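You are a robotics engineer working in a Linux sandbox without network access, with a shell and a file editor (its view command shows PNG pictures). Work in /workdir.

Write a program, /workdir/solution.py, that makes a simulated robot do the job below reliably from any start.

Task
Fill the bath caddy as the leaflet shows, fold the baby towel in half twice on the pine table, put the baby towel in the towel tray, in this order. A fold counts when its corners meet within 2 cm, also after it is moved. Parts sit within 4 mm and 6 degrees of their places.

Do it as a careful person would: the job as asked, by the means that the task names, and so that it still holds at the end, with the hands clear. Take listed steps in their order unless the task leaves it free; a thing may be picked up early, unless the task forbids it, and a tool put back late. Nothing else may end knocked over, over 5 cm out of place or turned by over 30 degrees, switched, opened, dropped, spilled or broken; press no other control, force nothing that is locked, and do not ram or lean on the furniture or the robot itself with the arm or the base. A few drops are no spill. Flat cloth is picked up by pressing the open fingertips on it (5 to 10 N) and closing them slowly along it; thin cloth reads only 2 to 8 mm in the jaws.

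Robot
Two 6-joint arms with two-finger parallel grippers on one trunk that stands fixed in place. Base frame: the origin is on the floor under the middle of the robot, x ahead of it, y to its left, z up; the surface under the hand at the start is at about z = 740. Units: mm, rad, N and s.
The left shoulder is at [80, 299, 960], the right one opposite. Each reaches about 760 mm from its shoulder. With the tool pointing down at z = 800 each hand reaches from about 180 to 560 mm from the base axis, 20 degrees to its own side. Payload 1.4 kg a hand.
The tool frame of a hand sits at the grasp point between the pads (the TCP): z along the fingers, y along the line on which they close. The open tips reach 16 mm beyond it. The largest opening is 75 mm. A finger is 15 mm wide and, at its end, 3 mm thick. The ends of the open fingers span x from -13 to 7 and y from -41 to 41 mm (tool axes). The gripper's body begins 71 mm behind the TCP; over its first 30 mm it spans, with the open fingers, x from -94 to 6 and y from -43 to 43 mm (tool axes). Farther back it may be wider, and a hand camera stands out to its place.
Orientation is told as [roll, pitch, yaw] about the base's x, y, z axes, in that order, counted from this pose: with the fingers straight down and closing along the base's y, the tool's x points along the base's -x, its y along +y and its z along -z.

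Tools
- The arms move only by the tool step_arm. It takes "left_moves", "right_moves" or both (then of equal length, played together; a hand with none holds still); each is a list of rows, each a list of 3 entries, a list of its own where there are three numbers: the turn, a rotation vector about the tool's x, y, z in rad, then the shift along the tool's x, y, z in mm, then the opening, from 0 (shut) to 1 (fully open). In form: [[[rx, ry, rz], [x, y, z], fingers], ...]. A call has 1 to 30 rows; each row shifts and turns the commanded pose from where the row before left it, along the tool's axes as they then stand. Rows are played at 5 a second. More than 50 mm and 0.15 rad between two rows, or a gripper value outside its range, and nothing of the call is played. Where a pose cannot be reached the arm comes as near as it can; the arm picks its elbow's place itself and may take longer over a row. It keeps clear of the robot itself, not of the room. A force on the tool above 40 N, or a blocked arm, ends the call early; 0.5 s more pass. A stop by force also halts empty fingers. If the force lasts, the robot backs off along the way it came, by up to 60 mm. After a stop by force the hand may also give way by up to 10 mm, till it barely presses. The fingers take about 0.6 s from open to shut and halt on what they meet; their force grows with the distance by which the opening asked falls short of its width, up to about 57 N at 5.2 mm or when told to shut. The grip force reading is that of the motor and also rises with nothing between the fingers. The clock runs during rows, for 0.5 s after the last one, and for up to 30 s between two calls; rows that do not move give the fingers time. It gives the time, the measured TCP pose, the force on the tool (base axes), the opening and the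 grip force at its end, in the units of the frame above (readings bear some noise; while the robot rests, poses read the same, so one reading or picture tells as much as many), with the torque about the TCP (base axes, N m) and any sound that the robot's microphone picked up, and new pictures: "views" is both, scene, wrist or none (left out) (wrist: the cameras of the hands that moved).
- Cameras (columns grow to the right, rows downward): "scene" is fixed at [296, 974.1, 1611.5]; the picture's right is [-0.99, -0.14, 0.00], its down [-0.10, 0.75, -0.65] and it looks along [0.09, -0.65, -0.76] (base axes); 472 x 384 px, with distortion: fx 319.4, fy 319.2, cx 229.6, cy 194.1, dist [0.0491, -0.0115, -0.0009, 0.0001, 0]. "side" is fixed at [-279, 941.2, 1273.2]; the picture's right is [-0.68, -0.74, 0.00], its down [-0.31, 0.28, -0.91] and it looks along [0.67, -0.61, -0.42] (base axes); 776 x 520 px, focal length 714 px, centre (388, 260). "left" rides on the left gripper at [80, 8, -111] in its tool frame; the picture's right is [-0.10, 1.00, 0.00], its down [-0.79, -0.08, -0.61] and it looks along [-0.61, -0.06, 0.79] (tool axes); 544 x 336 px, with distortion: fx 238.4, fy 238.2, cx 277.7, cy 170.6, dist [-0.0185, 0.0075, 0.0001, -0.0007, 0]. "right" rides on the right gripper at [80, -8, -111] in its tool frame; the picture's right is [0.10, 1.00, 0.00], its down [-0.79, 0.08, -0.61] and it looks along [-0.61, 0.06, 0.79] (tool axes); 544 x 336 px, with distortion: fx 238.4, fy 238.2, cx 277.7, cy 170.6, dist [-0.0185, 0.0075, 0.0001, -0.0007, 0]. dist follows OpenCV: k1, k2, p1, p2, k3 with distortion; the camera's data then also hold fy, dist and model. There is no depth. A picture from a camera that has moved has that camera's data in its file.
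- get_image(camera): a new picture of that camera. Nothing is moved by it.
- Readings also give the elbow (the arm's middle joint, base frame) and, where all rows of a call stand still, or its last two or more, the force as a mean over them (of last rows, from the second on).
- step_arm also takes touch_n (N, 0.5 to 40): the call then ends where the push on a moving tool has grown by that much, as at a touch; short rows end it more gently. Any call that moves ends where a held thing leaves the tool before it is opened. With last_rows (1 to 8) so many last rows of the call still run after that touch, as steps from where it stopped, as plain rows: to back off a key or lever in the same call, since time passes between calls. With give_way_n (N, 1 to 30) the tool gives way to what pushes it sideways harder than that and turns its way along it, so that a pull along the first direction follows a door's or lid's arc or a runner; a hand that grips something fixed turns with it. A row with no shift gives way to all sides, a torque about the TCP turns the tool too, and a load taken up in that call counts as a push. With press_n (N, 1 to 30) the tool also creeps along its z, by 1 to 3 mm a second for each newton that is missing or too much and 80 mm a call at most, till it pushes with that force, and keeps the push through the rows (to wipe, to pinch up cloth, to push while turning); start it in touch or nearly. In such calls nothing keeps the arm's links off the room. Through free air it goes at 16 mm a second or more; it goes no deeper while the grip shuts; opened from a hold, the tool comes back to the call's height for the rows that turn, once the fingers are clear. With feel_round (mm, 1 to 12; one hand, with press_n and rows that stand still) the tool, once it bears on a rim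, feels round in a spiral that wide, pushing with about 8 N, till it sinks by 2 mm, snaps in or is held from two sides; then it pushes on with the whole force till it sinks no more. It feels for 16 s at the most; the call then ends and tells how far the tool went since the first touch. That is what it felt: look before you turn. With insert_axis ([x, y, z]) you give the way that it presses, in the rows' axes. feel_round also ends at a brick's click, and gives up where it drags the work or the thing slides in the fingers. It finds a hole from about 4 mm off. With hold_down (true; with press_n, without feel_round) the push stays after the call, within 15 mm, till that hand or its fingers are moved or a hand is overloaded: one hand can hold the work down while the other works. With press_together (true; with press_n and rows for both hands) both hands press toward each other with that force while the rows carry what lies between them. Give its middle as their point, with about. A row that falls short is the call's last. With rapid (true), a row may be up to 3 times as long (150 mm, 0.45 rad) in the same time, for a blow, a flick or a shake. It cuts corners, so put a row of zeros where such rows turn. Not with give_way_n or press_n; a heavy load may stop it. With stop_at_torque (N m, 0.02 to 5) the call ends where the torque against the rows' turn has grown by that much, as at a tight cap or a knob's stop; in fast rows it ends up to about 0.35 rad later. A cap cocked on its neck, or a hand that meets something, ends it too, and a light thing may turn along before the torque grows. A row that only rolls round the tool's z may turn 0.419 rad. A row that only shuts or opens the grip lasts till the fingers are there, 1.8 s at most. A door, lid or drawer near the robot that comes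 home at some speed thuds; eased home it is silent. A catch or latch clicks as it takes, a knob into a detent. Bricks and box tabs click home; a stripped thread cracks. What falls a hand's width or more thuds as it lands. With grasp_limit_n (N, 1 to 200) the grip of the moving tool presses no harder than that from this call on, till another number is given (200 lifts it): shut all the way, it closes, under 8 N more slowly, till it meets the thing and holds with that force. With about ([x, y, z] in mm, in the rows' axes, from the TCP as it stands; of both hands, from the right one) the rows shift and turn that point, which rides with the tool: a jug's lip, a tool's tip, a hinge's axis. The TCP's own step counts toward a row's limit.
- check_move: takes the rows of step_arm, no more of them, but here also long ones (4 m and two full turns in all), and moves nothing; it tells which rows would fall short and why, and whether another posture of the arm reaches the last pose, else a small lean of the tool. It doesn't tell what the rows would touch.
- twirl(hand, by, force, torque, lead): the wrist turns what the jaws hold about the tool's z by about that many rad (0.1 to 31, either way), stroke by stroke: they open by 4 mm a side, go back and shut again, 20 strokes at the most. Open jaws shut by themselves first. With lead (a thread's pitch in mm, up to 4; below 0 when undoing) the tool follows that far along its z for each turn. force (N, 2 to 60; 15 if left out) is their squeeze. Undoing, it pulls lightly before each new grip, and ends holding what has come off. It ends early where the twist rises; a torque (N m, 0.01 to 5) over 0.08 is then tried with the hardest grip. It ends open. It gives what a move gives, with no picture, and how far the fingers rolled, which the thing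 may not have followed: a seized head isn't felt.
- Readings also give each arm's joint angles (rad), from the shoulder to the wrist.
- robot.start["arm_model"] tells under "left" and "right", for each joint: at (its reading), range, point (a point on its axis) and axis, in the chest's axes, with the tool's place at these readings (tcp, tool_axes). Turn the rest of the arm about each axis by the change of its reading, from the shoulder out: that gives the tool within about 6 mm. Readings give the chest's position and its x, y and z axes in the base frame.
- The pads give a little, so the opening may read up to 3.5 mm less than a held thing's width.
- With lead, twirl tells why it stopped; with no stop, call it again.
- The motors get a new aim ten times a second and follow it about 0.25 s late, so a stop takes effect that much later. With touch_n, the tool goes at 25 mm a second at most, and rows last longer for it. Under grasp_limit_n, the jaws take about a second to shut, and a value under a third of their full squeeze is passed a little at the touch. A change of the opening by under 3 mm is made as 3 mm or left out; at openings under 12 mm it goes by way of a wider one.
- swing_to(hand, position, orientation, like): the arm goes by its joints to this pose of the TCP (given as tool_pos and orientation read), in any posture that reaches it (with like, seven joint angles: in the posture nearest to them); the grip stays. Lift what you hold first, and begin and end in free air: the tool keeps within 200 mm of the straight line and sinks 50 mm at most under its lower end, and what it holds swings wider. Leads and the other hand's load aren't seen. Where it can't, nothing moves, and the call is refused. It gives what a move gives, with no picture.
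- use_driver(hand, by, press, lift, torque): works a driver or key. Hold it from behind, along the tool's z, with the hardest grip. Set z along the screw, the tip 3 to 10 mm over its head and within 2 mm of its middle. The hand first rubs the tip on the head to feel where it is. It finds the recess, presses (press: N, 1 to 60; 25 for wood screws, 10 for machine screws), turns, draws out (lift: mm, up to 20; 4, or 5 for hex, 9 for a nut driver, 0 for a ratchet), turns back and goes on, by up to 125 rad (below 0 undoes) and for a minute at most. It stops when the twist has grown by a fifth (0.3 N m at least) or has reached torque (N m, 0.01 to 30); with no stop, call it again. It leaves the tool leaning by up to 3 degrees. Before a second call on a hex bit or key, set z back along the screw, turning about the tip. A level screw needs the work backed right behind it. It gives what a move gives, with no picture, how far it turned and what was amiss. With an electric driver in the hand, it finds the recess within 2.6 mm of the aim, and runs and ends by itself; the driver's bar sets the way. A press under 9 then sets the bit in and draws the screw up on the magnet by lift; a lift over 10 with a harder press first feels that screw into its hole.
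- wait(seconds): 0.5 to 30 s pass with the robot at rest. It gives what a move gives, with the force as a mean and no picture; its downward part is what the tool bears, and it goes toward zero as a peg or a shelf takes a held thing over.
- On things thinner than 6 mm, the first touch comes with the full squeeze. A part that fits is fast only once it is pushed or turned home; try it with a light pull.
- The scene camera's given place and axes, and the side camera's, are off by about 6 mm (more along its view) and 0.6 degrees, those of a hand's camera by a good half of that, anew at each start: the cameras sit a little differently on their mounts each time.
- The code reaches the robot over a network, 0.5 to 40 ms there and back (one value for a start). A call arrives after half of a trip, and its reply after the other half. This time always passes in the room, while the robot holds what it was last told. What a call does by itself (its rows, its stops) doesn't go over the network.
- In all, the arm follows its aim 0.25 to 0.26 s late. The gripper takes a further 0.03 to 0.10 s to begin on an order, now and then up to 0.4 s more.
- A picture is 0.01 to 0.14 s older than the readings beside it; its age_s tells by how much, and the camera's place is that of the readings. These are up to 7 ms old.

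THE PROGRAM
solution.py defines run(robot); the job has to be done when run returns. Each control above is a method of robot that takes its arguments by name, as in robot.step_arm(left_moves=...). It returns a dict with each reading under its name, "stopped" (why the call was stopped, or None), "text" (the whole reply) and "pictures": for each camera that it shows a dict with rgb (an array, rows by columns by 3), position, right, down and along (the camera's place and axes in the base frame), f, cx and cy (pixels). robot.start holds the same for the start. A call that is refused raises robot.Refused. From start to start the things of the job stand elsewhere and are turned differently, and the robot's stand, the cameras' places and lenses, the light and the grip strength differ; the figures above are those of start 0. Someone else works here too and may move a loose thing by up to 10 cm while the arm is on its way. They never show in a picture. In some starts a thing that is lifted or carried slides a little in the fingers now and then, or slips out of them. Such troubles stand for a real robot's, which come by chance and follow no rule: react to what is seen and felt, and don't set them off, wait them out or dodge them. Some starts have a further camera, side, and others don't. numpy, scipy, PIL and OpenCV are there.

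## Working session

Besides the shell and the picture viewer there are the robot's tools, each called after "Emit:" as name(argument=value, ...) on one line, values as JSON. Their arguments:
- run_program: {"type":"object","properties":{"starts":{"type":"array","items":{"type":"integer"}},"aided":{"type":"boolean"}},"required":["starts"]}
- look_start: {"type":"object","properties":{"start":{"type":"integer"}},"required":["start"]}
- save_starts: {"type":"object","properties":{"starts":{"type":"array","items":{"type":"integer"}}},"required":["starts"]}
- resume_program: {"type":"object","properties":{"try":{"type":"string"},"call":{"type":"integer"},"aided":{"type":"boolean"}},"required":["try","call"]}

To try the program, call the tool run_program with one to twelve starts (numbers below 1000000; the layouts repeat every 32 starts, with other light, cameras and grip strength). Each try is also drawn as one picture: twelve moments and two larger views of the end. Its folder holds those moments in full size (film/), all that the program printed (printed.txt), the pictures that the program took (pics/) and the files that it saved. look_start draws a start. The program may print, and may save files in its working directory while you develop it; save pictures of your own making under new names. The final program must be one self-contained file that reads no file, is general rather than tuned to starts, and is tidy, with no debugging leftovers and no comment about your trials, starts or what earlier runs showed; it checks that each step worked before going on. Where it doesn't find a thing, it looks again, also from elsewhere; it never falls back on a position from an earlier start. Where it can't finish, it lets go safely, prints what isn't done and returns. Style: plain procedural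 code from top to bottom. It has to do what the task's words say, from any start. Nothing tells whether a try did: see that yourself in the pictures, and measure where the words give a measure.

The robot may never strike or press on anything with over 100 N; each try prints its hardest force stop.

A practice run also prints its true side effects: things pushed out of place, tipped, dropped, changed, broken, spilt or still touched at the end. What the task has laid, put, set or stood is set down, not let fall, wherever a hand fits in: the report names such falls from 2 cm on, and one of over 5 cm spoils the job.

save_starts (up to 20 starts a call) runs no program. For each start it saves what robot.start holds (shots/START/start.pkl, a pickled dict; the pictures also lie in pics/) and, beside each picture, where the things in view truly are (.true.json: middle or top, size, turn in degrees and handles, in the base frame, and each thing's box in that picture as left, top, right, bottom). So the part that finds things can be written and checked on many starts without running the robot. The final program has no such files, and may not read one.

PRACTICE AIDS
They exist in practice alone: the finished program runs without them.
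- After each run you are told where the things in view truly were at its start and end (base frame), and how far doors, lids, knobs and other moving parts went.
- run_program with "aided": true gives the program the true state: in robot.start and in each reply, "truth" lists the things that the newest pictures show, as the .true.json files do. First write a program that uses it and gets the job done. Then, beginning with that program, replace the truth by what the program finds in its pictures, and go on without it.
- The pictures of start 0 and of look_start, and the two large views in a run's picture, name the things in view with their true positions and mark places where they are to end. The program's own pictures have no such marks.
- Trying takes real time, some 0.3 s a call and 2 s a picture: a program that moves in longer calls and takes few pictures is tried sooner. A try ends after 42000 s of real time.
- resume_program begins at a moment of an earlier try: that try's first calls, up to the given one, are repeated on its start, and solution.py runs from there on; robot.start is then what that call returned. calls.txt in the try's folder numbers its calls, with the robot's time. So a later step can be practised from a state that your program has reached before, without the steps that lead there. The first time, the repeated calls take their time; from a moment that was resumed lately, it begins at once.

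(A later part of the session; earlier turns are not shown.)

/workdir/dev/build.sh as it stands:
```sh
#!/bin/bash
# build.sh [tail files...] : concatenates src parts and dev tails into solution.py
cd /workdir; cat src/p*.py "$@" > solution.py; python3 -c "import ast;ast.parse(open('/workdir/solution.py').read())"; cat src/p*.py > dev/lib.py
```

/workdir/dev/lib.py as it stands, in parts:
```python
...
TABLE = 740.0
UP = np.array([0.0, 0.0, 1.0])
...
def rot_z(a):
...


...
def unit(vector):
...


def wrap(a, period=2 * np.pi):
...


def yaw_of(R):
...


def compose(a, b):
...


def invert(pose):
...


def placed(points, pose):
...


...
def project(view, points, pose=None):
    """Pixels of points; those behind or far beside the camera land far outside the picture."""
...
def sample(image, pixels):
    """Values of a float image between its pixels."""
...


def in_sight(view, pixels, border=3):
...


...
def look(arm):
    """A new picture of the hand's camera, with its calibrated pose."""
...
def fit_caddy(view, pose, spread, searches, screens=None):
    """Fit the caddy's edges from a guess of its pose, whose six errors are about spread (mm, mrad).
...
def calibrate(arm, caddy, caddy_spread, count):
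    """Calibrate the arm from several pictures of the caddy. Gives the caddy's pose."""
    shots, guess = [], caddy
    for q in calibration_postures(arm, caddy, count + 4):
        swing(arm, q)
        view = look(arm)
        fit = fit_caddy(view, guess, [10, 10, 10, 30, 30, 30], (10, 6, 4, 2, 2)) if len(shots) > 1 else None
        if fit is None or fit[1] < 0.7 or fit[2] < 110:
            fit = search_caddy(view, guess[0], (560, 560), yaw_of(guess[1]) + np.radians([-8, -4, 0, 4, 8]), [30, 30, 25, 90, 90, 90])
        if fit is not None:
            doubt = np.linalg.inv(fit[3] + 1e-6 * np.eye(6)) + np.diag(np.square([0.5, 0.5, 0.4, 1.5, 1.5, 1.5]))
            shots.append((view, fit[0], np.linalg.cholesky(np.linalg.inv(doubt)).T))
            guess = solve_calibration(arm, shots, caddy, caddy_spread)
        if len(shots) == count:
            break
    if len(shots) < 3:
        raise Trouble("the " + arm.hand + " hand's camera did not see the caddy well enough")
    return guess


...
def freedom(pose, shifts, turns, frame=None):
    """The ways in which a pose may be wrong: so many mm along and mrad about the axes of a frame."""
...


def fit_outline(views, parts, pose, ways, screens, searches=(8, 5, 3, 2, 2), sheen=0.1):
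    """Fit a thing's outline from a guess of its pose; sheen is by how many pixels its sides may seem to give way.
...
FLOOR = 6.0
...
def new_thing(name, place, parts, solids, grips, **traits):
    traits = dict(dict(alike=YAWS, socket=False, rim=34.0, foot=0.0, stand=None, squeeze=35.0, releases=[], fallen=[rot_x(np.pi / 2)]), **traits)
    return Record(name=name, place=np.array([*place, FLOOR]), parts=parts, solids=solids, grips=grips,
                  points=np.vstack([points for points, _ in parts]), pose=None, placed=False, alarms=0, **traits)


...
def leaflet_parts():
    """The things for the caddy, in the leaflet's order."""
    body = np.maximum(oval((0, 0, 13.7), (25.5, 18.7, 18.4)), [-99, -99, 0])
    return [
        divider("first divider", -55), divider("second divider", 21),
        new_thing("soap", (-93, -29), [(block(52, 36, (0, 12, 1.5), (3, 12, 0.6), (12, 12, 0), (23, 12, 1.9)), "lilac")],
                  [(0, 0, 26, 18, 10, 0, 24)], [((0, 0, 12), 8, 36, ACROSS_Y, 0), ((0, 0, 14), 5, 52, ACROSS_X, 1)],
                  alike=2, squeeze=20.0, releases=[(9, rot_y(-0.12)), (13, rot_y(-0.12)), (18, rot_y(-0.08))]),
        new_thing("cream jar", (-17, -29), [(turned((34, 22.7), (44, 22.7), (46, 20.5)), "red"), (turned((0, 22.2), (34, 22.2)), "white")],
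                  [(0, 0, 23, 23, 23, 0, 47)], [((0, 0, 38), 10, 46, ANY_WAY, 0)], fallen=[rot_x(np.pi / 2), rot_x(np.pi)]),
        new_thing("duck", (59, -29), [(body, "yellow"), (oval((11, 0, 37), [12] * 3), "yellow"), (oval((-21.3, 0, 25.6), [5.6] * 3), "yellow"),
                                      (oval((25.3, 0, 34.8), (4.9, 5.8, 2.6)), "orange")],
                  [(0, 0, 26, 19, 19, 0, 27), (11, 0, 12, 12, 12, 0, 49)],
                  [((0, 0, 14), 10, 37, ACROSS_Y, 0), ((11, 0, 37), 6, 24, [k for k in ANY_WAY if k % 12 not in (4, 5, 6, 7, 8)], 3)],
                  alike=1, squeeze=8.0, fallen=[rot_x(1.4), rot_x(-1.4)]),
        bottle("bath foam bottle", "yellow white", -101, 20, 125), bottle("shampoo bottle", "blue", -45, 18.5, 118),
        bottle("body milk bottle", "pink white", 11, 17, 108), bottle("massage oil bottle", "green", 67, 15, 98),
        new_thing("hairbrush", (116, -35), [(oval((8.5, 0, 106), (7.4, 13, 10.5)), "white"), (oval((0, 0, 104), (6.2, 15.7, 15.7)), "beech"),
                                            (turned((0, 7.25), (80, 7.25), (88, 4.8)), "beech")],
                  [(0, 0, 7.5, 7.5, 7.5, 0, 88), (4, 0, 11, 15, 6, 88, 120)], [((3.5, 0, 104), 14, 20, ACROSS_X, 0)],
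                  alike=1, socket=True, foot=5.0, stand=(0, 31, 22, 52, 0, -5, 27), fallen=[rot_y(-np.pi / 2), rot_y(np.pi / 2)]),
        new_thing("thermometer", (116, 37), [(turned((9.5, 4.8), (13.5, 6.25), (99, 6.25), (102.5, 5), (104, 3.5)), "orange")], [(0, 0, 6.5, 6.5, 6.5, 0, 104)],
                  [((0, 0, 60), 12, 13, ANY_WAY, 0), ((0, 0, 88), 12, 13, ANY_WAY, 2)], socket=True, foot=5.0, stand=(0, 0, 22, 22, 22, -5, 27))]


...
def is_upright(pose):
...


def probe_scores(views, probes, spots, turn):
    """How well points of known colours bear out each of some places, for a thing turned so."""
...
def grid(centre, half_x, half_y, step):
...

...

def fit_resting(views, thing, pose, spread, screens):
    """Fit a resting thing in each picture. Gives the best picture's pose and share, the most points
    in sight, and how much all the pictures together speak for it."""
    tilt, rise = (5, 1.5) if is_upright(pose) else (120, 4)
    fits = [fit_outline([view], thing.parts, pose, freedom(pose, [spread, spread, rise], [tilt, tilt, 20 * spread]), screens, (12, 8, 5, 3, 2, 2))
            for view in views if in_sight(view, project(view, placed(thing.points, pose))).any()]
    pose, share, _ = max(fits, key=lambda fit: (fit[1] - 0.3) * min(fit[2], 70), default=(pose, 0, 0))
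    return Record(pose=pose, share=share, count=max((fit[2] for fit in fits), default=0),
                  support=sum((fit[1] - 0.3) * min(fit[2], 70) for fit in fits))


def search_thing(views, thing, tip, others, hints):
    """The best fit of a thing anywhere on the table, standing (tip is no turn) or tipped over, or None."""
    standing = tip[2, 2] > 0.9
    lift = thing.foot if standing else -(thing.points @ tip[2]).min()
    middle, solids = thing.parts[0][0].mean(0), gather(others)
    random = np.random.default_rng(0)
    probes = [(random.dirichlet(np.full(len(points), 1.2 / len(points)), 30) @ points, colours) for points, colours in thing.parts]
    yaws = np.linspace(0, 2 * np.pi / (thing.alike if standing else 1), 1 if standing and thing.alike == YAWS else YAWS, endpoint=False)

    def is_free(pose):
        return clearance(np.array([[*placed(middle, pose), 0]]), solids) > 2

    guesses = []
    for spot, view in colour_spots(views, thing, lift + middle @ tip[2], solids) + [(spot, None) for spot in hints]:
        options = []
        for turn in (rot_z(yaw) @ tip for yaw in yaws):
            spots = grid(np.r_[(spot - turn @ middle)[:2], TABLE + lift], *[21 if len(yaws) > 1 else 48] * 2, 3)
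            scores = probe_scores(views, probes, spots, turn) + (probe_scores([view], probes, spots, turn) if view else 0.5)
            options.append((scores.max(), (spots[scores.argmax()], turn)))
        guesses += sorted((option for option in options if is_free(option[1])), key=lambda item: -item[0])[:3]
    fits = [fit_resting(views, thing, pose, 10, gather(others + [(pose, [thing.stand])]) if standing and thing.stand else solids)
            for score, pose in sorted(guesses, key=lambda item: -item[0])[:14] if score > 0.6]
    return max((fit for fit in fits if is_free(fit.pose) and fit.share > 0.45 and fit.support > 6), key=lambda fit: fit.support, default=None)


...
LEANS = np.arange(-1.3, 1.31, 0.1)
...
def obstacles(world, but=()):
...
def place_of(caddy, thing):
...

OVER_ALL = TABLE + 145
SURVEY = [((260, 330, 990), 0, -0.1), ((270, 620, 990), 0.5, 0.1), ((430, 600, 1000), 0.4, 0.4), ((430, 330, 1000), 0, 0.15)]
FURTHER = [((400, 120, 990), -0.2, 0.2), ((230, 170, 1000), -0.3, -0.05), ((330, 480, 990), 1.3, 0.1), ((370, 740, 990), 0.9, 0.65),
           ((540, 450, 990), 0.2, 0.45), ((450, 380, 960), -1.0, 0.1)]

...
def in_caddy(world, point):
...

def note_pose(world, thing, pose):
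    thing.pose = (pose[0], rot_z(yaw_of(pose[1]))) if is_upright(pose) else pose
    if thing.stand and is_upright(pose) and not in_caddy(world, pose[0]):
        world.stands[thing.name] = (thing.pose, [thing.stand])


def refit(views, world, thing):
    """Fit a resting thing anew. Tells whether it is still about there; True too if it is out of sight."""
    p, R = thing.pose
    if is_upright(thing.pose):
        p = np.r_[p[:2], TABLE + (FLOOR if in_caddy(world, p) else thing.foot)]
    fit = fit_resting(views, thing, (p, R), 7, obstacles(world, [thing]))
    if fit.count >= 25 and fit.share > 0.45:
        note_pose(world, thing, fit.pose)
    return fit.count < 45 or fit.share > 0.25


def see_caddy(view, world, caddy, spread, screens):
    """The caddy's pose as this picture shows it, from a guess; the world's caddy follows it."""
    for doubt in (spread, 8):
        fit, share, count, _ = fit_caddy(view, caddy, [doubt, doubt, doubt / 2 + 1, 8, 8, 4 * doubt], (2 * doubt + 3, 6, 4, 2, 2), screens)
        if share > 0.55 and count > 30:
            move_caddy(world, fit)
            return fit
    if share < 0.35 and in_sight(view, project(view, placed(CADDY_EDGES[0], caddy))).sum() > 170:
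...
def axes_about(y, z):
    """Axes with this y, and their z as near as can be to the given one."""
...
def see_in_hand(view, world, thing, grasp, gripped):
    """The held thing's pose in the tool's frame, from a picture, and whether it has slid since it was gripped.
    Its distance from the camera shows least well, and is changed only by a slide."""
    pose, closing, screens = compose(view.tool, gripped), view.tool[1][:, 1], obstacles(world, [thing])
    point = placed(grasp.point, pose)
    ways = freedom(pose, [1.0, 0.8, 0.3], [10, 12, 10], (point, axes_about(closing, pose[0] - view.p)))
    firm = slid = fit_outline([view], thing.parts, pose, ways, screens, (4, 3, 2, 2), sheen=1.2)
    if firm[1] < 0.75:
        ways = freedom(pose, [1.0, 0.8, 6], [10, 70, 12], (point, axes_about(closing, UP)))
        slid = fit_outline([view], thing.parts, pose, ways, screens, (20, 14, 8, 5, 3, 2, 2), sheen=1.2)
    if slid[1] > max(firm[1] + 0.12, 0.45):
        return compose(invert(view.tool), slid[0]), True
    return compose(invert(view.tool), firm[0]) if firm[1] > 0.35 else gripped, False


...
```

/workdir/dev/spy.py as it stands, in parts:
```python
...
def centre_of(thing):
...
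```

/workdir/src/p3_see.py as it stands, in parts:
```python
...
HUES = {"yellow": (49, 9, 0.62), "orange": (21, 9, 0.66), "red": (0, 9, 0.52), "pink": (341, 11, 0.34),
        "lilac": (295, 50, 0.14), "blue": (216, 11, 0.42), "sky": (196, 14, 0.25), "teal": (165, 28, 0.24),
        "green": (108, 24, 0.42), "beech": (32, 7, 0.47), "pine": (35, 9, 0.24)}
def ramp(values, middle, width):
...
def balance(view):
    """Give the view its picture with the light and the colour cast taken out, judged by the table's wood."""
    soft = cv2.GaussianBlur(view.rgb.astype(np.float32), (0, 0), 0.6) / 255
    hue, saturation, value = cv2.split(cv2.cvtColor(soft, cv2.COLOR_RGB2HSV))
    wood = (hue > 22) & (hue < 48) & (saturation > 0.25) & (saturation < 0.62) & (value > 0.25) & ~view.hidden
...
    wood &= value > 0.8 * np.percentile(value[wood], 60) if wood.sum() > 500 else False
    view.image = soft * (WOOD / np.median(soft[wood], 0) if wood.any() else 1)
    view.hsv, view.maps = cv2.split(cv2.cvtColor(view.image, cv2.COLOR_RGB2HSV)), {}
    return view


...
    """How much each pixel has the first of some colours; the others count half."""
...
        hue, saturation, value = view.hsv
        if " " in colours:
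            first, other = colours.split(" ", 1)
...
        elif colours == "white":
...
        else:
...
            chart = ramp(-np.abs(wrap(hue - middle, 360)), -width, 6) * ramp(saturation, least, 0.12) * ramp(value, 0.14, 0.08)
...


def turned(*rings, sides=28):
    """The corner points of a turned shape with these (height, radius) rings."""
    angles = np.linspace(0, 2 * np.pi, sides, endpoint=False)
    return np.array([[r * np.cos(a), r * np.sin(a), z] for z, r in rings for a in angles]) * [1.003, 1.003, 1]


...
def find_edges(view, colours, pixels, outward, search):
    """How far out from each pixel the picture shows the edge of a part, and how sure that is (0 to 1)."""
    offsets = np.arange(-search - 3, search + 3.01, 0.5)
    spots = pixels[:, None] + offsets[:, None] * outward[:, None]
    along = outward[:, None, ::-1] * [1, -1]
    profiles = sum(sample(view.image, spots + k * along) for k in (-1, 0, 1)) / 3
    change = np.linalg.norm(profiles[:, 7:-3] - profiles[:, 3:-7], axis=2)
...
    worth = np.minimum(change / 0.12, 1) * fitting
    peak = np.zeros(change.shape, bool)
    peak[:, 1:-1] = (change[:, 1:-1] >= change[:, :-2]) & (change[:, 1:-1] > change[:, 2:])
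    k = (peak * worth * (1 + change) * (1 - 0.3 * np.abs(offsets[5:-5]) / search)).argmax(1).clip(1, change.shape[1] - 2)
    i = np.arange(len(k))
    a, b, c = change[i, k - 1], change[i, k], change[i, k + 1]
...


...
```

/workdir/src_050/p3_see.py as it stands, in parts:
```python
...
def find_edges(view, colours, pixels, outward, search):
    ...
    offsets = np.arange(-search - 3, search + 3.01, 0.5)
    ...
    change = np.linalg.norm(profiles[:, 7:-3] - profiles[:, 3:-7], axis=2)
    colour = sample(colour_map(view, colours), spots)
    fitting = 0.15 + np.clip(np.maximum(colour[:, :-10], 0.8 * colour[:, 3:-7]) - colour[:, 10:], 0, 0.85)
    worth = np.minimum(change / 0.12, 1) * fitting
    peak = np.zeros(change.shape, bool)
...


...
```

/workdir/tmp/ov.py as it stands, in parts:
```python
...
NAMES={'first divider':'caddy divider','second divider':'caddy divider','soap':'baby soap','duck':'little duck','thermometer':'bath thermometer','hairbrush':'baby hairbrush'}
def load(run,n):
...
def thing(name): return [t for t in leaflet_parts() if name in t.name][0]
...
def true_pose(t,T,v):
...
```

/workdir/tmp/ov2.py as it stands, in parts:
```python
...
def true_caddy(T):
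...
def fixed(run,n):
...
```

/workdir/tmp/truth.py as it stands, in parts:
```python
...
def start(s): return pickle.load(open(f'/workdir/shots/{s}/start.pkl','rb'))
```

View /workdir/tmp/a.png

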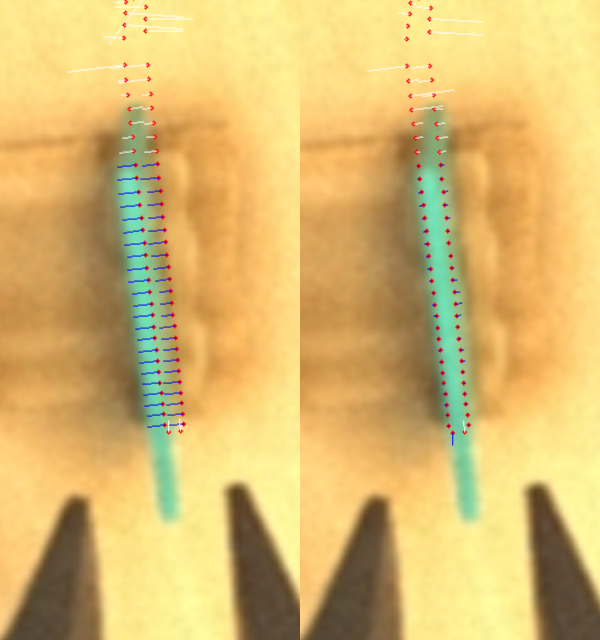

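```bash
cd /workdir && cp -r src src_050 && python3 - <<'E'
import re
def sub(f,a,b,n=1):
    s=open(f).read();assert s.count(a)>=1,(f,a);open(f,'w').write(s.replace(a,b) if n==0 else s.replace(a,b,n))
f='src/p3_see.py'
sub(f,'''    wood &= value > 0.8 * np.percentile(value[wood], 60) if wood.sum() > 500 else False
''','''    if (wood & (value < 0.97)).sum() > 1500:
        wood &= value < 0.97
    wood &= value > 0.8 * np.percentile(value[wood], 60) if wood.sum() > 500 else False
''')
s=open(f).read();a=s.index('def colour_map');b=s.index('def turned')
s=s[:a]+'''def colour_map(view, colours, roughly=False):
    """How much each pixel has the first of some colours; the others count half."""
    if (colours, roughly) not in view.maps:
        hue, saturation, value = view.hsv
        if " " in colours:
            first, other = colours.split(" ", 1)
            chart = np.maximum(colour_map(view, first, roughly), 0.5 * colour_map(view, other))
        elif colours == "white":
            chart = ramp(-saturation, -0.28 if roughly else -0.2, 0.1) * ramp(value, 0.42, 0.15)
        else:
            middle, width, least = np.multiply(HUES[colours], (1, 1, 0.55)) + (0, 20, 0) if roughly else HUES[colours]
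            chart = ramp(-np.abs(wrap(hue - middle, 360)), -width, 6) * ramp(saturation, least, 0.12) * ramp(value, 0.14, 0.08)
        view.maps[colours, roughly] = chart.astype(np.float32)
    return view.maps[colours, roughly]


'''+s[b:]
open(f,'w').write(s)
sub(f,'''    colour = sample(colour_map(view, colours), spots)
    fitting = 0.15 + np.clip(np.maximum(colour[:, :-10], 0.8 * colour[:, 3:-7]) - colour[:, 10:], 0, 0.85)
''','''    colour = np.array([sample(colour_map(view, colours), spots), 0.5 * sample(colour_map(view, colours, True), spots)])
    fitting = 0.15 + np.clip(np.maximum(colour[..., :-10], 0.8 * colour[..., 3:-7]) - colour[..., 10:], 0, 0.85).max(0)
''')
E
dev/build.sh; cat > tmp/e1.py <<'E'
"""collect picks: views before the grip, anchor, hand views with caddy-corrected truth"""
from ov2 import *
import re
out=[]
for d in sorted(glob.glob('/workdir/runs/050_start*')):
    run=d.split('/')[-1];cur=None;mark=None
    for l in open(d+'/log.txt'):
        w=l.split()
        if l.startswith('=='): mark=int(w[-1])
        elif l.startswith('PLAN'):
            m=re.match(r'PLAN (\d+) (.*?) (final|\[.*?\]) c\S+ \((\d+), (\d+)\) l(\S+) \[(.*)\]',l)
            cur=dict(run=run,mark=mark,n=int(m[1]),name=m[2],final=m[3]=='final',key=(int(m[4]),int(m[5]),int(round((float(m[6])+1.3)*10))),pos=np.array(m[7].split(),float),refits=[],hands=[],sinks=[],anchor=None);out.append(cur)
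        elif cur is None: pass
        elif l.startswith('  refit') and cur['name'] in l and cur['anchor'] is None and not cur.get('dead'): cur['refits'].append(int(w[1]))
        elif l.startswith(' picked'):
            if 'True' in l: cur['anchor']=int(w[1])
            else: cur['dead']=1
        elif l.startswith(('  hand','  SLID')): cur['hands'].append((int(w[1]),len(cur['sinks'])))
        elif l.startswith('  SINK'): cur['sinks'].append(float(w[3]))
res=[]
for c in out:
    if not c['anchor'] or not c['final']: continue
    t=thing(c['name']);c['hands']=[n for n,k in c['hands'] if k==0];tr=[]
    for n in c['hands'][-2:]:
        v,T,k=fixed(c['run'],n);p=true_pose(t,T,v)
        if k>50 and p is not None: tr.append((n,compose(invert((v.p,v.R)),p),v.R,[x.get('tilt') for x in T if x['name']==NAMES.get(t.name,t.name)][0]))
    if tr: c['truth']=tr;res.append(c)
pickle.dump(res,open('picks.pkl','wb'));print(len(res))
E
cd tmp && time python3 e1.py
```

```text
103
real	0m6.481s
user	0m6.305s
sys	0m0.349s
```

```bash
cd /workdir && python3 - <<'E'
def sub(f,a,b,n=1):
    s=open(f).read();assert s.count(a)>=1,(f,a);open(f,'w').write(s.replace(a,b) if n==0 else s.replace(a,b,n))
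def subdef(f,name,new):
    import re
    s=open(f).read();a=s.index('def %s('%name);m=re.search(r'\n\n\n',s[a:]);b=a+m.start() if m else len(s.rstrip('\n'))
    open(f,'w').write(s[:a]+new.strip('\n')+s[b:])
open('tmp/ed.py','w').write('''
import re
def sub(f,a,b,n=1):
    f='/workdir/src/'+f+'.py' if '/' not in f else f
    s=open(f).read();assert s.count(a)>=1,(f,a);open(f,'w').write(s.replace(a,b) if n==0 else s.replace(a,b,n))
def subdef(f,name,new):
    f='/workdir/src/'+f+'.py' if '/' not in f else f
    s=open(f).read();a=s.index('def %s('%name);m=re.search(r'\\n\\n\\n',s[a:]);b=a+m.start() if m else len(s.rstrip('\\n'))
    open(f,'w').write(s[:a]+new.strip('\\n')+s[b:] if new.strip() else s[:a]+s[b:].lstrip('\\n'))
''')
E
cd /workdir/tmp && python3 - <<'E'
from ed import *
subdef('p4_things','fit_resting','''
def colour_probes(thing):
    """Points spread through each part of a thing, with its colours."""
    random = np.random.default_rng(0)
    return [(random.dirichlet(np.full(len(points), 1.0 / len(points)), 30) @ points, colours) for points, colours in thing.parts]


def fit_resting(views, thing, pose, spread, screens, doubt=1):
    """Fit a resting thing in each picture; doubt is how far the cameras' heights and tilts may be off, in their usual errors.
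    Gives the best picture's pose and share, the most points in sight, and how much all the pictures together speak for it."""
    tilt, rise = (5 * doubt, 1.5 * doubt) if is_upright(pose) else (120, 4)
    fits = [fit_outline([view], thing.parts, pose, freedom(pose, [spread, spread, rise], [tilt, tilt, 150]), screens, (12, 8, 5, 3, 2, 2))
            for view in views if in_sight(view, project(view, placed(thing.points, pose))).any()]
    pose, share, _ = max(fits, key=lambda fit: (fit[1] - 0.3) * min(fit[2], 70), default=(pose, 0, 0))
    return Record(pose=pose, share=share, count=max((fit[2] for fit in fits), default=0),
                  support=sum((fit[1] - 0.3) * min(fit[2], 70) for fit in fits))
''')
sub('p4_things','''    random = np.random.default_rng(0)
    probes = [(random.dirichlet(np.full(len(points), 1.2 / len(points)), 30) @ points, colours) for points, colours in thing.parts]
    yaws =''','''    probes = colour_probes(thing)
    yaws =''')
sub('p4_things','squeeze=35.0, releases=[]','squeeze=35.0, sway=1.0, releases=[]')
sub('p4_things','alike=1, squeeze=8.0,','alike=1, squeeze=8.0, sway=6.0,')
sub('p4_things','alike=1, socket=True, foot=5.0,','alike=1, socket=True, sway=4.0, foot=5.0,')
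subdef('p6_caddy','note_pose','''
def levelled(pose):
    return pose[0], rot_z(yaw_of(pose[1]))


def note_pose(world, thing, pose):
    thing.pose = pose
    if thing.stand and is_upright(pose) and not in_caddy(world, pose[0]):
        world.stands[thing.name] = (levelled(pose), [thing.stand])
''')
subdef('p6_caddy','refit','''
def refit(views, world, thing):
    """Fit a resting thing anew, from where it was and from where its colours are. Gives the share of its
    outline that the pictures bear out, or None if too little of it is in sight."""
    p, R = thing.pose
    if is_upright(thing.pose):
        p, R = levelled((np.r_[p[:2], TABLE + (FLOOR if in_caddy(world, p) else thing.foot)], R))
    screens = obstacles(world, [thing])
    fit = fit_resting(views, thing, (p, R), 10, screens, DOUBT)
    spots = np.r_[fit.pose[0][:2], p[2]] + grid(np.zeros(3), 27, 27, 3) @ rot_z(yaw_of(fit.pose[1])).T
    scores = probe_scores(views, colour_probes(thing), spots, fit.pose[1])
    if scores.max() > scores[len(scores) // 2] + 0.04:
        other = fit_resting(views, thing, (spots[scores.argmax()], R), 10, screens, DOUBT)
        fit = other if other.share > fit.share + 0.05 and other.support > fit.support + 3 else fit
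    if fit.count >= 25 and fit.share > 0.45:
        note_pose(world, thing, fit.pose)
    return fit.share if fit.count >= 45 or fit.share > 0.45 else None
''')
sub('p6_caddy','OVER_ALL = TABLE + 145\n','OVER_ALL = TABLE + 145\nDOUBT = 3\nRAY = 0.5\n')
sub('p6_caddy','''    view = look(arm)
    closing = view.tool[1][:, 1]
    pose = thing.pose[0] - closing * ((placed(grasp.point, thing.pose) - view.tool[0]) @ closing), thing.pose[1]
    ways = freedom(pose, [1.5, 0.8, 0.3], [12, 8, 25], (placed(grasp.point, pose), axes_about(closing, UP)))
    fit, share, _ = fit_outline([view], thing.parts, pose, ways, obstacles(world, [thing]), (5, 3, 2, 2), sheen=1.2)
    return compose(invert(view.tool), fit if share > 0.4 else pose)
''','''    return see_gripped(look(arm), world, thing, grasp)


def see_gripped(view, world, thing, grasp):
    """The pose in the tool's frame of a thing that the jaws have just shut on."""
    closing = view.tool[1][:, 1]
    pose = thing.pose[0] - closing * ((placed(grasp.point, thing.pose) - view.tool[0]) @ closing), thing.pose[1]
    point = placed(grasp.point, pose)
    ways = np.hstack([freedom(pose, [1.5, 0.8, RAY], [], (point, axes_about(closing, pose[0] - view.p))),
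                      freedom(pose, [], np.array([12, 8, 25]) * thing.sway, (point, axes_about(closing, UP)))])
    fit, share, _ = fit_outline([view], thing.parts, pose, ways, obstacles(world, [thing]), (8, 5, 3, 2, 2), sheen=1.2)
    return compose(invert(view.tool), fit if share > 0.4 else pose)
''')
sub('p6_caddy','ways = freedom(pose, [1.0, 0.8, 0.3], [10, 12, 10], (point','ways = freedom(pose, [1.0, 0.8, 0.3], np.array([10, 12, 10]) * thing.sway, (point')
E
../dev/build.sh; cat > e2.py <<'E'
from ov2 import *
import lib,copy
from multiprocessing import Pool
picks=pickle.load(open('picks.pkl','rb'))
def one(c):
    w=pickle.load(open('/workdir/runs/%s/state%d.pkl'%(c['run'],c['mark']),'rb'))[1]
    new={t.name:t for t in leaflet_parts()}
    for t in w.things: new[t.name].pose,new[t.name].placed=t.pose,t.placed
    w.things=list(new.values());t=new[c['name']]
    if np.linalg.norm(t.pose[0]-c['pos'])>1:
        v,T=load(c['run'],c['refits'][0]);t.pose=(c['pos'],true_pose(t,T,v)[1])
    g=t.grips[c['key'][0]];grasp=Record(point=np.array(g[0],float));sh=[]
    for n in c['refits']:
        v,T=load(c['run'],n);sh.append(lib.refit([v],w,t))
    v,T=load(c['run'],c['anchor']);held=lib.see_gripped(v,w,t,grasp);t.pose=None;tr={x[0]:x for x in c['truth']};es=[];S=''
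    for n in c['hands']:
        v,T=load(c['run'],n);seen,slid=lib.see_in_hand(v,w,t,grasp,held)
        if slid: held=seen;S+='S'
        if n in tr:
            _,true,R,tilt=tr[n];est=compose(invert((v.p,v.R)),compose(v.tool,seen));cen=centre_of(t)
            ray=R@unit(est[0]);h=unit(ray*[1,1,0]);A=np.array([h,np.cross(UP,h),UP])
            foot=A@R@(est[0]-true[0]);ce=A@R@(placed(cen,est)-placed(cen,true))
            M=R@est[1];es.append([*ce,*(foot if tilt==0 else foot*np.nan),np.degrees(np.arcsin(-ray[2])),np.degrees(np.arccos(min(M[2,2],1))),tilt,np.degrees(wrap(yaw_of(M)-yaw_of(R@true[1]),2*np.pi/t.alike))*(t.alike<3)])
    return c['run'][9:],c['n'],c['name'],np.nanmean(es,0),S,sh[-1],len(c['sinks'])
def run(label,show=False,sel=None):
    with Pool(2) as p: r=p.map(one,[c for c in picks if sel is None or any(k in c['name'] for k in sel)])
    for grp in ('divider','soap','jar','duck','bottle','brush','therm'):
        e=np.array([x[3] for x in r if grp in x[2]])
        if len(e): print(label,grp,len(e),'mean',e[:,:3].mean(0).round(1),'rms',np.sqrt((e[:,:3]**2).mean(0)).round(1),'max',np.abs(e[:,:3]).max(0).round(1),'tilt',np.abs(e[:,7]-e[:,8]).max().round(1),'yaw',np.abs(e[:,9]).max().round(1),'slid',sum(x[4]!='' for x in r if grp in x[2]),flush=True)
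    if show:
        for x in r:
            if np.linalg.norm(x[3][:2])>show: print(x[0],x[1],x[2][:10],x[3].round(1),x[4],x[5] and round(x[5],2),x[6])
    return r
if __name__=='__main__':
    import warnings;warnings.simplefilter('ignore')
    for d in (1,3):
        lib.DOUBT=d;run('d%d'%d,2.2 if d==3 else 0)
E
time python3 e2.py
```

```text
multiprocessing.pool.RemoteTraceback: 
"""
Traceback (most recent call last):
  File "/workdir/tmp/e2.py", line 10, in one
    if np.linalg.norm(t.pose[0]-c['pos'])>1:
                      ~~~~~~^^^
TypeError: 'NoneType' object is not subscriptable
"""

The above exception was the direct cause of the following exception:

Traceback (most recent call last):
  File "/workdir/tmp/e2.py", line 37, in <module>
    lib.DOUBT=d;run('d%d'%d,2.2 if d==3 else 0)
                ~~~^^^^^^^^^^^^^^^^^^^^^^^^^^^^
  File "/workdir/tmp/e2.py", line 26, in run
    with Pool(2) as p: r=p.map(one,[c for c in picks if sel is None or any(k in c['name'] for k in sel)])
                         ~~~~~^^^^^^^^^^^^^^^^^^^^^^^^^^^^^^^^^^^^^^^^^^^^^^^^^^^^^^^^^^^^^^^^^^^^^^^^^^^
TypeError: 'NoneType' object is not subscriptable

real	0m8.179s
user	0m15.064s
sys	0m0.403s
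```

```bash
cd /workdir/tmp && sed -i 's/if np.linalg.norm(t.pose\[0\]-c\[.pos.\])>1:/if t.pose is None or np.linalg.norm(t.pose[0]-c["pos"])>1:/' e2.py && time python3 e2.py
```

```text
d1 divider 16 mean [ 2.6  0.3 -2.1] rms [3.4 0.6 2.6] max [9.1 1.2 6.1] tilt 1.0 yaw 1.1 slid 0
d1 soap 7 mean [-0.4 -0.3 -0.7] rms [0.8 0.5 1.3] max [1.3 0.7 2.4] tilt 0.4 yaw 0.3 slid 0
d1 jar 13 mean [ 1.9 -0.1 -0.6] rms [2.1 0.4 0.9] max [3.9 0.9 1.4] tilt 0.7 yaw 0.0 slid 0
d1 duck 12 mean [ 0.5  0.3 -0.3] rms [1.5 0.6 0.8] max [3.1 1.2 1.6] tilt 4.5 yaw 7.7 slid 0
d1 bottle 38 mean [ 3.9  0.  -0.8] rms [4.3 0.6 1.2] max [7.4 1.4 3.7] tilt 2.2 yaw 0.0 slid 3
d1 brush 10 mean [ 0.7 -0.1  0.6] rms [1.5 0.4 1.4] max [2.7 1.  3.2] tilt 1.9 yaw 4.0 slid 1
d1 therm 7 mean [0.3 0.3 4. ] rms [1.1 0.7 4. ] max [2.8 1.6 4.6] tilt 1.8 yaw 0.0 slid 0
d3 divider 16 mean [ 2.1  0.3 -2.3] rms [2.3 0.6 2.6] max [3.5 1.2 5.4] tilt 0.9 yaw 1.0 slid 0
d3 soap 7 mean [-0.8 -0.3 -0.2] rms [1.1 0.5 1.3] max [1.7 0.8 2.6] tilt 0.6 yaw 0.3 slid 0
d3 jar 13 mean [ 1.8 -0.1 -0.5] rms [2.1 0.4 0.9] max [3.8 0.9 2. ] tilt 0.7 yaw 0.0 slid 0
d3 duck 12 mean [-0.1  0.3  0.3] rms [1.3 0.6 0.7] max [3.  1.1 1.6] tilt 3.7 yaw 7.8 slid 0
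d3 bottle 38 mean [ 3.3 -0.  -0.4] rms [3.8 0.6 0.9] max [6.9 1.4 3.2] tilt 0.8 yaw 0.0 slid 2
d3 brush 10 mean [-0.5 -0.1  1.4] rms [2.1 0.5 2.8] max [4.7 1.2 4.6] tilt 2.4 yaw 6.9 slid 1
d3 therm 7 mean [-0.3  0.3  4.5] rms [1.  0.8 4.6] max [1.4 1.6 5.7] tilt 1.7 yaw 0.0 slid 0
10 70 first divi [ 2.4  0.3 -3.1  2.2  0.3 -3.1 56.   0.5  0.  -0. ]  0.9 1
10 332 bath foam  [ 6.6  0.3 -0.1  4.5  0.3 -0.3 18.8  1.3  0.5  0. ] S 0.65 23
10 650 bath foam  [ 6.3  0.   0.   6.   0.3 -0.1 22.7  1.2  0.5  0. ]  0.61 12
10 837 shampoo bo [ 2.9 -1.2 -1.1  3.1 -0.6 -1.4 42.9  0.8  0.5  0. ]  0.79 1
10 885 body milk  [ 6.5  0.2 -3.2  5.   0.1 -3.3 36.7  0.7  0.5  0. ]  0.67 1
11 69 first divi [ 2.8  1.  -1.3  2.5  1.  -1.3 46.   0.8  0.  -0.8]  0.96 1
11 115 second div [ 2.3  1.2 -1.4  2.1  0.8 -1.3 45.9  0.7  0.5 -0.9]  0.95 1
11 263 cream jar [ 2.6 -0.5  0.1  nan  nan  nan 42.8  0.7  1.   0. ]  0.93 7
11 365 cream jar [ 2.8 -0.7 -0.1  3.2 -0.4 -0.5 42.2  0.5  0.5  0. ]  0.96 1
11 409 duck [-3.   1.1  1.6  nan  nan  nan 45.4  3.3  1.  -3.7]  0.97 1
11 603 bath foam  [ 3.9 -0.5 -0.6  3.6  0.2 -0.3 35.   1.   0.5  0. ]  0.81 4
11 692 shampoo bo [ 3.  -1.4  0.4  nan  nan  nan 32.7  0.7  1.   0. ]  0.79 23
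11 987 shampoo bo [ 3.  -1.4  0.1  2.2 -0.8  0.3 32.9  0.6  0.5  0. ]  0.85 23
11 1358 body milk  [ 3.6  0.4 -0.7  nan  nan  nan 34.9  1.2  1.5  0. ]  0.81 1
11 1404 massage oi [ 2.3  0.1  0.1  nan  nan  nan 32.7  0.7  1.   0. ]  0.78 1
12 71 first divi [ 2.7 -0.2 -2.5  2.6 -0.3 -2.5 46.8  0.4  0.   0.2]  0.98 1
12 695 bath foam  [ 3.8 -0.5  0.5  nan  nan  nan 26.6  1.3  1.5  0. ]  0.64 1
12 745 shampoo bo [ 2.8  0.4  0.6  1.7  0.4  1.  24.   1.   0.5  0. ]  0.75 23
12 1018 shampoo bo [ 3.  -0.1  0.1  nan  nan  nan 24.2  1.1  1.   0. ]  0.76 6
12 1120 body milk  [ 3.  -0.3 -1.2  3.1 -0.1 -1.2 35.4  0.4  0.   0. ]  0.75 1
12 1230 hairbrush [-4.7  0.1  4.6  nan  nan  nan 52.3  1.5  1.5  0. ]  0.74 1
23 68 first divi [ 2.7 -0.2 -5.4  2.6 -0.2 -5.4 60.2  0.4  0.  -0.4]  0.84 2
23 121 second div [ 2.7 -0.  -3.2  nan  nan  nan 55.2  1.1  1.   0.2]  0.92 45
23 1090 bath foam  [ 2.7  0.5 -0.8  2.7  1.  -1.  43.8  0.5  0.5  0. ]  0.72 1
23 1836 hairbrush [ 2.  -1.2 -0.4  nan  nan  nan 65.8  3.2  4.   1.1]  0.53 2
35 68 first divi [ 2.4  0.4 -4.2  2.2  0.6 -4.2 60.8  0.6  0.  -0. ]  0.9 1
35 109 second div [ 2.5  0.3 -2.2  2.8  0.6 -2.1 60.7  0.6  0.5  0.3]  0.94 1
35 196 cream jar [ 3.8  0.6 -1.   3.6  0.2 -0.9 33.   0.4  0.5  0. ]  0.94 1
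35 333 shampoo bo [ 2.3 -1.  -0.7  2.5 -0.9 -0.5 41.7  0.6  0.5  0. ]  0.8 13
35 506 body milk  [ 3.6  0.3 -0.6  nan  nan  nan 35.3  0.7  1.   0. ]  0.8 2
35 585 massage oi [ 5.2 -0.  -0.9  nan  nan  nan 32.6  0.9  1.   0. ]  0.76 1
6 499 body milk  [ 3.6  0.8 -1.1  2.7  0.4 -1.3 35.4  0.5  0.5  0. ]  0.63 1
8 99 first divi [ 3.5  1.2 -0.1  3.4  1.3 -0.1 12.1  0.3  0.  -0.1]  0.9 1
8 140 second div [ 2.3  0.6 -1.4  2.2  0.6 -1.4 37.2  0.4  0.  -0.2]  0.89 1
8 325 cream jar [ 2.6 -0.1 -0.2  nan  nan  nan 35.6  0.8  1.   0. ]  0.84 2
8 442 bath foam  [ 5.8  0.7 -0.2  5.5  0.5 -0.3 23.4  1.4  1.   0. ]  0.6 9
8 607 shampoo bo [ 6.8  0.7  0.7  6.1  0.9  0.4 15.   0.4  0.5  0. ]  0.67 23
8 967 shampoo bo [ 6.5  0.9  0.7  nan  nan  nan 15.4  1.1  1.   0. ]  0.73 25
8 1298 shampoo bo [ 6.9  0.9  0.7  nan  nan  nan 15.5  1.6  1.5  0. ]  0.7 23
8 1612 shampoo bo [ 6.   0.   1.   nan  nan  nan 15.4  1.3  1.5  0. ]  0.71 23
8 1936 body milk  [ 2.6 -0.  -0.6  nan  nan  nan 37.1  1.4  1.5  0. ]  0.77 1
8 1983 massage oi [ 3.6  0.5 -0.5  3.3  0.6 -0.5 34.6  0.4  0.   0. ]  0.78 2
8 2343 hairbrush [-2.5  0.2  3.2  nan  nan  nan 60.1  2.1  1.5  0.1]  0.5 6
9 224 cream jar [ 2.3 -0.3 -0.7  nan  nan  nan 46.7  0.5  1.   0. ]  0.97 1
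9 484 body milk  [ 3.7 -0.3 -1.8  nan  nan  nan 43.3  0.8  1.   0. ]  0.86 1
real	0m31.383s
user	0m59.442s
sys	0m1.475s
```

```bash
cd /workdir/tmp && cat > e3.py <<'E'
from e2 import *
def two(c):
    w=pickle.load(open('/workdir/runs/%s/state%d.pkl'%(c['run'],c['mark']),'rb'))[1]
    t=thing(c['name']);cen=centre_of(t);out=[]
    for n in c['refits'][-2:]+[c['anchor']]+c['hands'][:1]+c['hands'][-1:]:
        v,T,k=fixed(c['run'],n);p=true_pose(t,T,v)
        if p is None: out.append([np.nan]*3);continue
        ray=unit(placed(cen,p)-v.p);A=axes_about(v.tool[1][:,1],ray)
        f=fit_outline([v],t.parts,p,freedom(p,[8,8,8],[20,20,50],(placed(cen,p),np.eye(3))),None,(8,5,3,2,2),sheen=SH)
        # free-depth range, and depth error if the camera was corrected
        out.append([np.linalg.norm(placed(cen,f[0])-v.p),(placed(cen,f[0])-placed(cen,p))@ray if k>50 else np.nan,f[1]])
    return c['name'],np.array(out)
import warnings;warnings.simplefilter('ignore')
for SH in (.1,1.2):
    with Pool(2) as p: r=p.map(two,[c for c in picks if len(c['refits'])>=2])
    for grp in ('divider','soap','jar','duck','bottle','brush','therm'):
        e=np.array([x[1] for x in r if grp in x[0]])
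        print(SH,grp,'err',np.nanmedian(e[:,:,1],0).round(1),'sd',np.nanstd(e[:,:,1],0).round(1),'n',np.isfinite(e[:,:,1]).sum(0),'range-anchor',np.nanmedian(e[:,3:,0]-e[:,2:3,0],0).round(1))
E
python3 e3.py
```

```text
0.1 divider err [3.4 3.8 1.1 1.3 2.1] sd [2.  2.  3.6 3.1 1.8] n [16 16 16 16 16] range-anchor [-0.2  0.9]
0.1 soap err [-2.8 -0.5 -0.  -0.3 -0.1] sd [3.  1.6 0.  1.3 4.3] n [5 4 1 4 7] range-anchor [-0.  -0.1]
0.1 jar err [1.  0.9 1.8 0.6 1.4] sd [1.  0.9 1.7 0.6 0.6] n [11 11  9 11 13] range-anchor [-0.3 -0.3]
0.1 duck err [-1.  -1.2  2.3  0.7  0.7] sd [1.4 0.6 4.6 1.7 4. ] n [ 9  8  8  8 12] range-anchor [-1.6 -1.1]
0.1 bottle err [-0.1  0.2  2.6  4.2  6.6] sd [3.2 2.6 4.2 4.6 4.1] n [ 9  8  7  6 38] range-anchor [-0.8  0.3]
0.1 brush err [-6.5 -4.  -0.6 -3.8  0.9] sd [6.1 7.8 1.6 2.5 2.5] n [ 9  9  7  7 10] range-anchor [-3.2 -2.6]
0.1 therm err [-1.5 -2.5  0.5 -3.1 -2.4] sd [3.5 2.  4.2 2.4 3.1] n [7 7 7 7 7] range-anchor [-2.  -1.6]
1.2 divider err [ 3.5  3.8 -0.4  0.6  0.4] sd [1.6 2.  1.6 2.4 1.9] n [16 16 16 16 16] range-anchor [ 0.3 -0.5]
1.2 soap err [-2.6  0.7  0.1  0.8  0.2] sd [2.6 1.9 0.  1.4 2.9] n [5 4 1 4 7] range-anchor [ 0.2 -0. ]
1.2 jar err [1.8 1.3 1.8 0.5 1.5] sd [0.9 1.  0.8 0.6 0.6] n [11 11  9 11 13] range-anchor [-0.4 -0.2]
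1.2 duck err [-1.  -0.8  1.2 -1.9 -1.3] sd [1.4 1.2 2.2 1.4 1.1] n [ 9  8  8  8 12] range-anchor [-2.2 -2.1]
1.2 bottle err [0.1 0.2 0.8 2.4 4.4] sd [3.3 2.6 3.5 4.1 2.8] n [ 9  8  7  6 38] range-anchor [-0.6  0.1]
1.2 brush err [-5.2 -4.7 -2.2 -7.8  0.6] sd [5.4 4.7 1.7 2.8 4.4] n [ 9  9  7  7 10] range-anchor [-7.6 -2.1]
1.2 therm err [-1.  -1.3 -0.   0.1 -3. ] sd [4.1 3.  2.9 2.9 3.3] n [7 7 7 7 7] range-anchor [ 0.  -3.5]
```

```bash
cd /workdir/tmp && cat > e4.py <<'E'
from e2 import *
rows=[]
for c in picks:
    t=thing(c['name'])
    if not any(k in t.name for k in ('bottle','divider')): continue
    n=c['hands'][-1];v,T=load(c['run'],n);p=true_pose(t,T,v);cad=true_caddy(T);ray=unit(p[0]-v.p);h=unit(ray*[1,1,0]);A=np.array([h,np.cross(UP,h),UP])
    off=A@(p[0]-place_of(cad,t)[0]);w=pickle.load(open('/workdir/runs/%s/state%d.pkl'%(c['run'],c['mark']),'rb'))[1]
    (pc,Rc),sh,k,info=fit_caddy(v,cad,[5,5,4,8,8,20],(12,8,6,4,2,2));sd=np.sqrt(np.diag(A@np.linalg.inv(info+np.diag(1/np.square([5,5,4,8,8,20])))[:3,:3]@A.T))
    rows.append((t.name[:9],c['key'][0],LEANS[c['key'][2]].round(1),round(np.degrees(np.arcsin(-ray[2]))),off.round(1),len(c['sinks']),c['sinks'][0],k,c['run'][9:]))
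for r in sorted(rows,key=lambda r:('div' in r[0],r[3])): print(*r)
E
python3 e4.py
```

```text
shampoo b 1 1.1 16 [-6.1  0.3 39. ] 25 34.3 81 8
shampoo b 1 1.1 17 [-8.9 -1.1 40. ] 23 34.1 85 8
shampoo b 1 1.1 17 [-7.4  2.3 39. ] 23 35.1 77 8
shampoo b 1 1.1 17 [-6.8 -1.7 34. ] 23 34.6 76 8
bath foam 1 1.1 19 [-9.2 -0.2 35.5] 23 34.3 87 10
bath foam 1 1.0 23 [-7.4 -1.7 38.5] 12 32.0 96 10
shampoo b 1 0.9 24 [-7.3 -0.7 39. ] 23 29.5 101 12
shampoo b 1 0.9 24 [-6.5 -0.1 40. ] 6 29.7 99 12
bath foam 1 1.0 24 [-8.3 -1.5 36.5] 9 32.9 64 8
bath foam 1 0.9 26 [-6.5  0.7 38.5] 1 2.1 204 12
shampoo b 0 0.8 33 [-6.3 -0.9 41. ] 23 33.3 82 11
shampoo b 0 0.8 33 [-1.4  1.4 41. ] 1 1.5 81 11
massage o 0 0.7 33 [-2.6 -2.5 43. ] 1 -0.4 115 11
massage o 0 0.7 33 [-4.7 -1.6 39. ] 1 1.6 120 35
shampoo b 0 0.8 34 [-5.7  2.7 39. ] 23 35.2 79 11
bath foam 1 0.7 35 [-4.6 -2.1 37.5] 4 37.5 121 11
body milk 0 0.7 35 [-3.6 -0.3 41. ] 1 1.4 127 11
body milk 0 0.7 35 [-2.1 -0.  40. ] 1 -0.9 122 12
massage o 0 0.7 35 [-5.4 -2.2 39. ] 2 27.3 130 8
body milk 0 0.7 36 [-4. -1. 41.] 2 30.6 110 35
body milk 0 0.8 36 [-5.6 -0.5 41. ] 1 1.1 121 6
body milk 0 0.7 37 [-6.4  0.3 41. ] 1 -0.1 99 10
second di 0 0.5 37 [-2.7 -0.3 42. ] 1 2.5 222 8
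body milk 0 0.7 37 [-3.8  0.4 39. ] 1 3.3 137 8
bath foam 1 0.7 40 [-1.5 -1.4 38.5] 1 -0.1 78 6
shampoo b 0 0.7 42 [-2.5 -0.5 39. ] 1 -0.9 60 6
shampoo b 0 0.6 43 [-3.6 -0.  42. ] 1 1.5 77 10
massage o 0 0.5 43 [-2.2 -1.6 42. ] 1 0.3 158 12
shampoo b 0 0.6 43 [-2.7 -0.2 43. ] 13 36.7 74 35
bath foam 0 0.6 44 [-5.3 -1.  42.5] 1 1.2 106 23
body milk 0 0.5 44 [-3.8  0.1 41. ] 1 -1.2 105 9
second di 0 0.3 47 [-1. -1. 40.] 1 -0.0 217 11
body milk 0 0.4 48 [-4.  -0.2 40. ] 1 0.7 159 23
bath foam 0 0.5 48 [-2.6 -1.1 40.5] 1 -0.4 111 9
massage o 0 0.4 50 [-4.1  0.8 40. ] 1 1.4 68 6
bath foam 0 0.4 52 [-4.5  0.2 37.5] 1 1.9 164 35
shampoo b 0 0.3 54 [-2.9  0.4 39. ] 1 -0.5 107 9
second di 0 0.0 55 [14.9  1.6 47. ] 45 26.9 190 23
second di 0 0.1 56 [-2.  -0.2 42. ] 1 0.6 193 10
second di 0 0.1 57 [-3.6 -1.3 38. ] 1 1.4 191 12
second di 0 0.1 58 [-2.2 -0.8 41. ] 3 30.1 149 6
massage o 0 0.1 60 [-2.5  2.  42. ] 1 -1.2 123 23
second di 0 0.0 60 [-1.7 -0.2 41. ] 1 0.5 185 35
second di 0 0.0 61 [-0.6 -0.5 44. ] 1 1.6 201 9
massage o 0 0.0 64 [-0.9  0.1 40. ] 1 0.4 122 9
massage o 0 -0.1 68 [ 1.8  0.8 40. ] 5 23.8 84 10
first div 0 1.0 13 [-2.5 -0.7 41. ] 1 0.8 188 8
first div 0 0.3 47 [-3.  -1.1 38. ] 1 0.2 207 11
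first div 0 0.3 47 [-3.3  2.8 41. ] 1 1.1 149 12
first div 0 0.1 56 [-1.9 -1.2 41. ] 1 -0.2 190 10
first div 0 0.0 60 [-3.1  0.8 46. ] 2 20.4 169 23
first div 0 0.0 60 [-1.1 -0.1 41. ] 1 -1.2 183 35
first div 0 0.0 61 [-1.  -0.5 40. ] 1 0.5 172 9
first div 0 0.0 62 [-1.1 -0.1 43. ] 8 32.6 127 6
```

```bash
cd /workdir/tmp && cat > e5.py <<'E'
from e2 import *
def three(c):
    w=pickle.load(open('/workdir/runs/%s/state%d.pkl'%(c['run'],c['mark']),'rb'))[1]
    new={t.name:t for t in leaflet_parts()}
    for t in w.things: new[t.name].pose,new[t.name].placed=t.pose,t.placed
    w.things=list(new.values());t=new[c['name']];cen=centre_of(t)
    if t.pose is None or np.linalg.norm(t.pose[0]-c['pos'])>1:
        v,T=load(c['run'],c['refits'][0]);t.pose=(c['pos'],true_pose(t,T,v)[1])
    g=t.grips[c['key'][0]];grasp=Record(point=np.array(g[0],float));out=[]
    def log(n,pose):
        v0,_=load(c['run'],n);v,T,k=fixed(c['run'],n);p=true_pose(t,T,v)
        if p is None: out.append('      -');return
        ray=unit(p[0]-v.p);h=unit(ray*[1,1,0]);A=np.array([h,np.cross(UP,h),UP])
        est=compose(compose((v.p,v.R),invert((v0.p,v0.R))),pose);e=A@(placed(cen,est)-placed(cen,p))
        out.append('%4.1f %4.1f%s'%(e[0],e[2],'*' if k>50 else ' '))
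    for n in c['refits'][-2:]:
        v,T=load(c['run'],n);lib.refit([v],w,t);log(n,t.pose)
    v,T=load(c['run'],c['anchor']);held=lib.see_gripped(v,w,t,grasp);t.pose=None;log(c['anchor'],compose(v.tool,held))
    for n in [c['hands'][0],c['hands'][-2],c['hands'][-1]]:
        v,T=load(c['run'],n);seen,slid=lib.see_in_hand(v,w,t,grasp,held);log(n,compose(v.tool,seen))
    return '%-3s %s %.1f | '%(c['run'][9:],t.name[:6],LEANS[c['key'][2]])+' | '.join(out)
with Pool(2) as p:
    for l in p.map(three,[c for c in picks if 'bottle' in c['name'] or 'jar' in c['name']]):
        if l.count('*')>=4: print(l)
E
python3 e5.py
```

```text
10  cream  0.0 |  0.9 -0.6* |  1.6 -0.5* |  1.6 -1.7* |  0.8 -0.3* |  1.5 -1.1* |  1.1 -1.7*
10  massag -0.1 | -1.4  2.4* | -0.6  3.2* |  1.0  2.8* |  0.6  4.7* |  0.7 -1.4* |  0.4 -0.8*
11  cream  0.4 |  3.4  0.2* |  3.4  1.8* |  2.4 -0.0* |  1.7  0.9* |  2.4  0.1* |  2.9  0.1*
11  cream  0.4 |  2.4 -0.0* |  1.7  1.6* |  1.8 -0.2* |  2.8  0.5* |  2.4  0.2* |  3.2 -0.5*
11  bath f 0.7 |  3.8  0.9* |  2.2  1.3* |  5.4  0.6* |  2.2  1.2* |  4.0 -0.8* |  3.8 -0.3*
11  massag 0.7 | -0.7  0.8* |  0.5  0.0* |  0.7  0.2* |  2.8 -0.2* |  2.7  0.5* |  2.1 -0.3*
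12  cream  0.1 |  0.5 -0.9* |  0.1 -0.3* |  1.6 -1.8* |  0.8 -0.9* |  1.3 -1.1* |  1.4 -0.4*
12  cream  0.1 |  0.4 -0.7* |  0.6 -0.7* |  0.9 -1.4* |  1.3 -0.5* |  1.9 -1.0* |  1.7 -0.3*
12  cream  0.1 |  0.3 -1.0* |  0.4 -0.8* |  1.3 -1.6* |  0.8 -1.2* |  1.6 -0.7* |  1.9 -1.0*
12  cream  0.1 |  0.5 -0.8* |  0.5 -0.2* |  1.4 -1.0  |  1.0 -0.4* |  1.4 -0.3* |  1.7 -0.8*
12  massag 0.5 |  2.4 -1.8* |  2.2 -1.6* |  2.3  1.5  |  2.6 -1.4  |  1.8 -0.7* |  2.3 -1.1*
23  body m 0.4 |  1.6  0.2* |  1.3  0.6* |  0.9  0.5* |  2.9  1.9  |  1.6  0.1* |  1.7  0.1*
23  massag 0.1 |  0.4 -0.2* | -2.1  2.0* | -2.5  1.9* |  0.2 -0.4* |  0.8 -0.3* |  1.4 -1.1*
6   cream  0.0 |  1.2  0.0* |  1.0  0.2* |  1.7 -1.6  |  0.6 -0.7* |  0.6 -0.8* |  1.0 -1.0*
8   cream  0.6 |  3.6 -0.9* |  1.8  0.7* |  3.1 -0.4* |  2.6  0.2* |  2.2 -0.3* |  3.0 -0.1*
8   body m 0.7 |  8.5 -2.4* |  5.1 -1.7* |  0.2 -0.3* |  4.2 -1.9* |  2.8 -0.5* |  2.4 -0.6*
9   cream  0.3 |  3.6 -1.3* |  3.6 -1.2* |  4.0 -1.9* |  3.2 -1.0* |  2.3 -0.4* |  2.2 -1.1*
9   massag 0.0 | -0.8  2.1* |  1.2  0.5* |  2.5 -0.2* |  2.4  0.0* |  1.1 -0.5* |  1.6 -0.8*
9   cream  0.1 |  1.0 -0.0* |  0.9 -0.1* |  1.0 -0.9* |  1.1 -0.6* |  1.7 -0.7* |  1.7 -1.3*
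```

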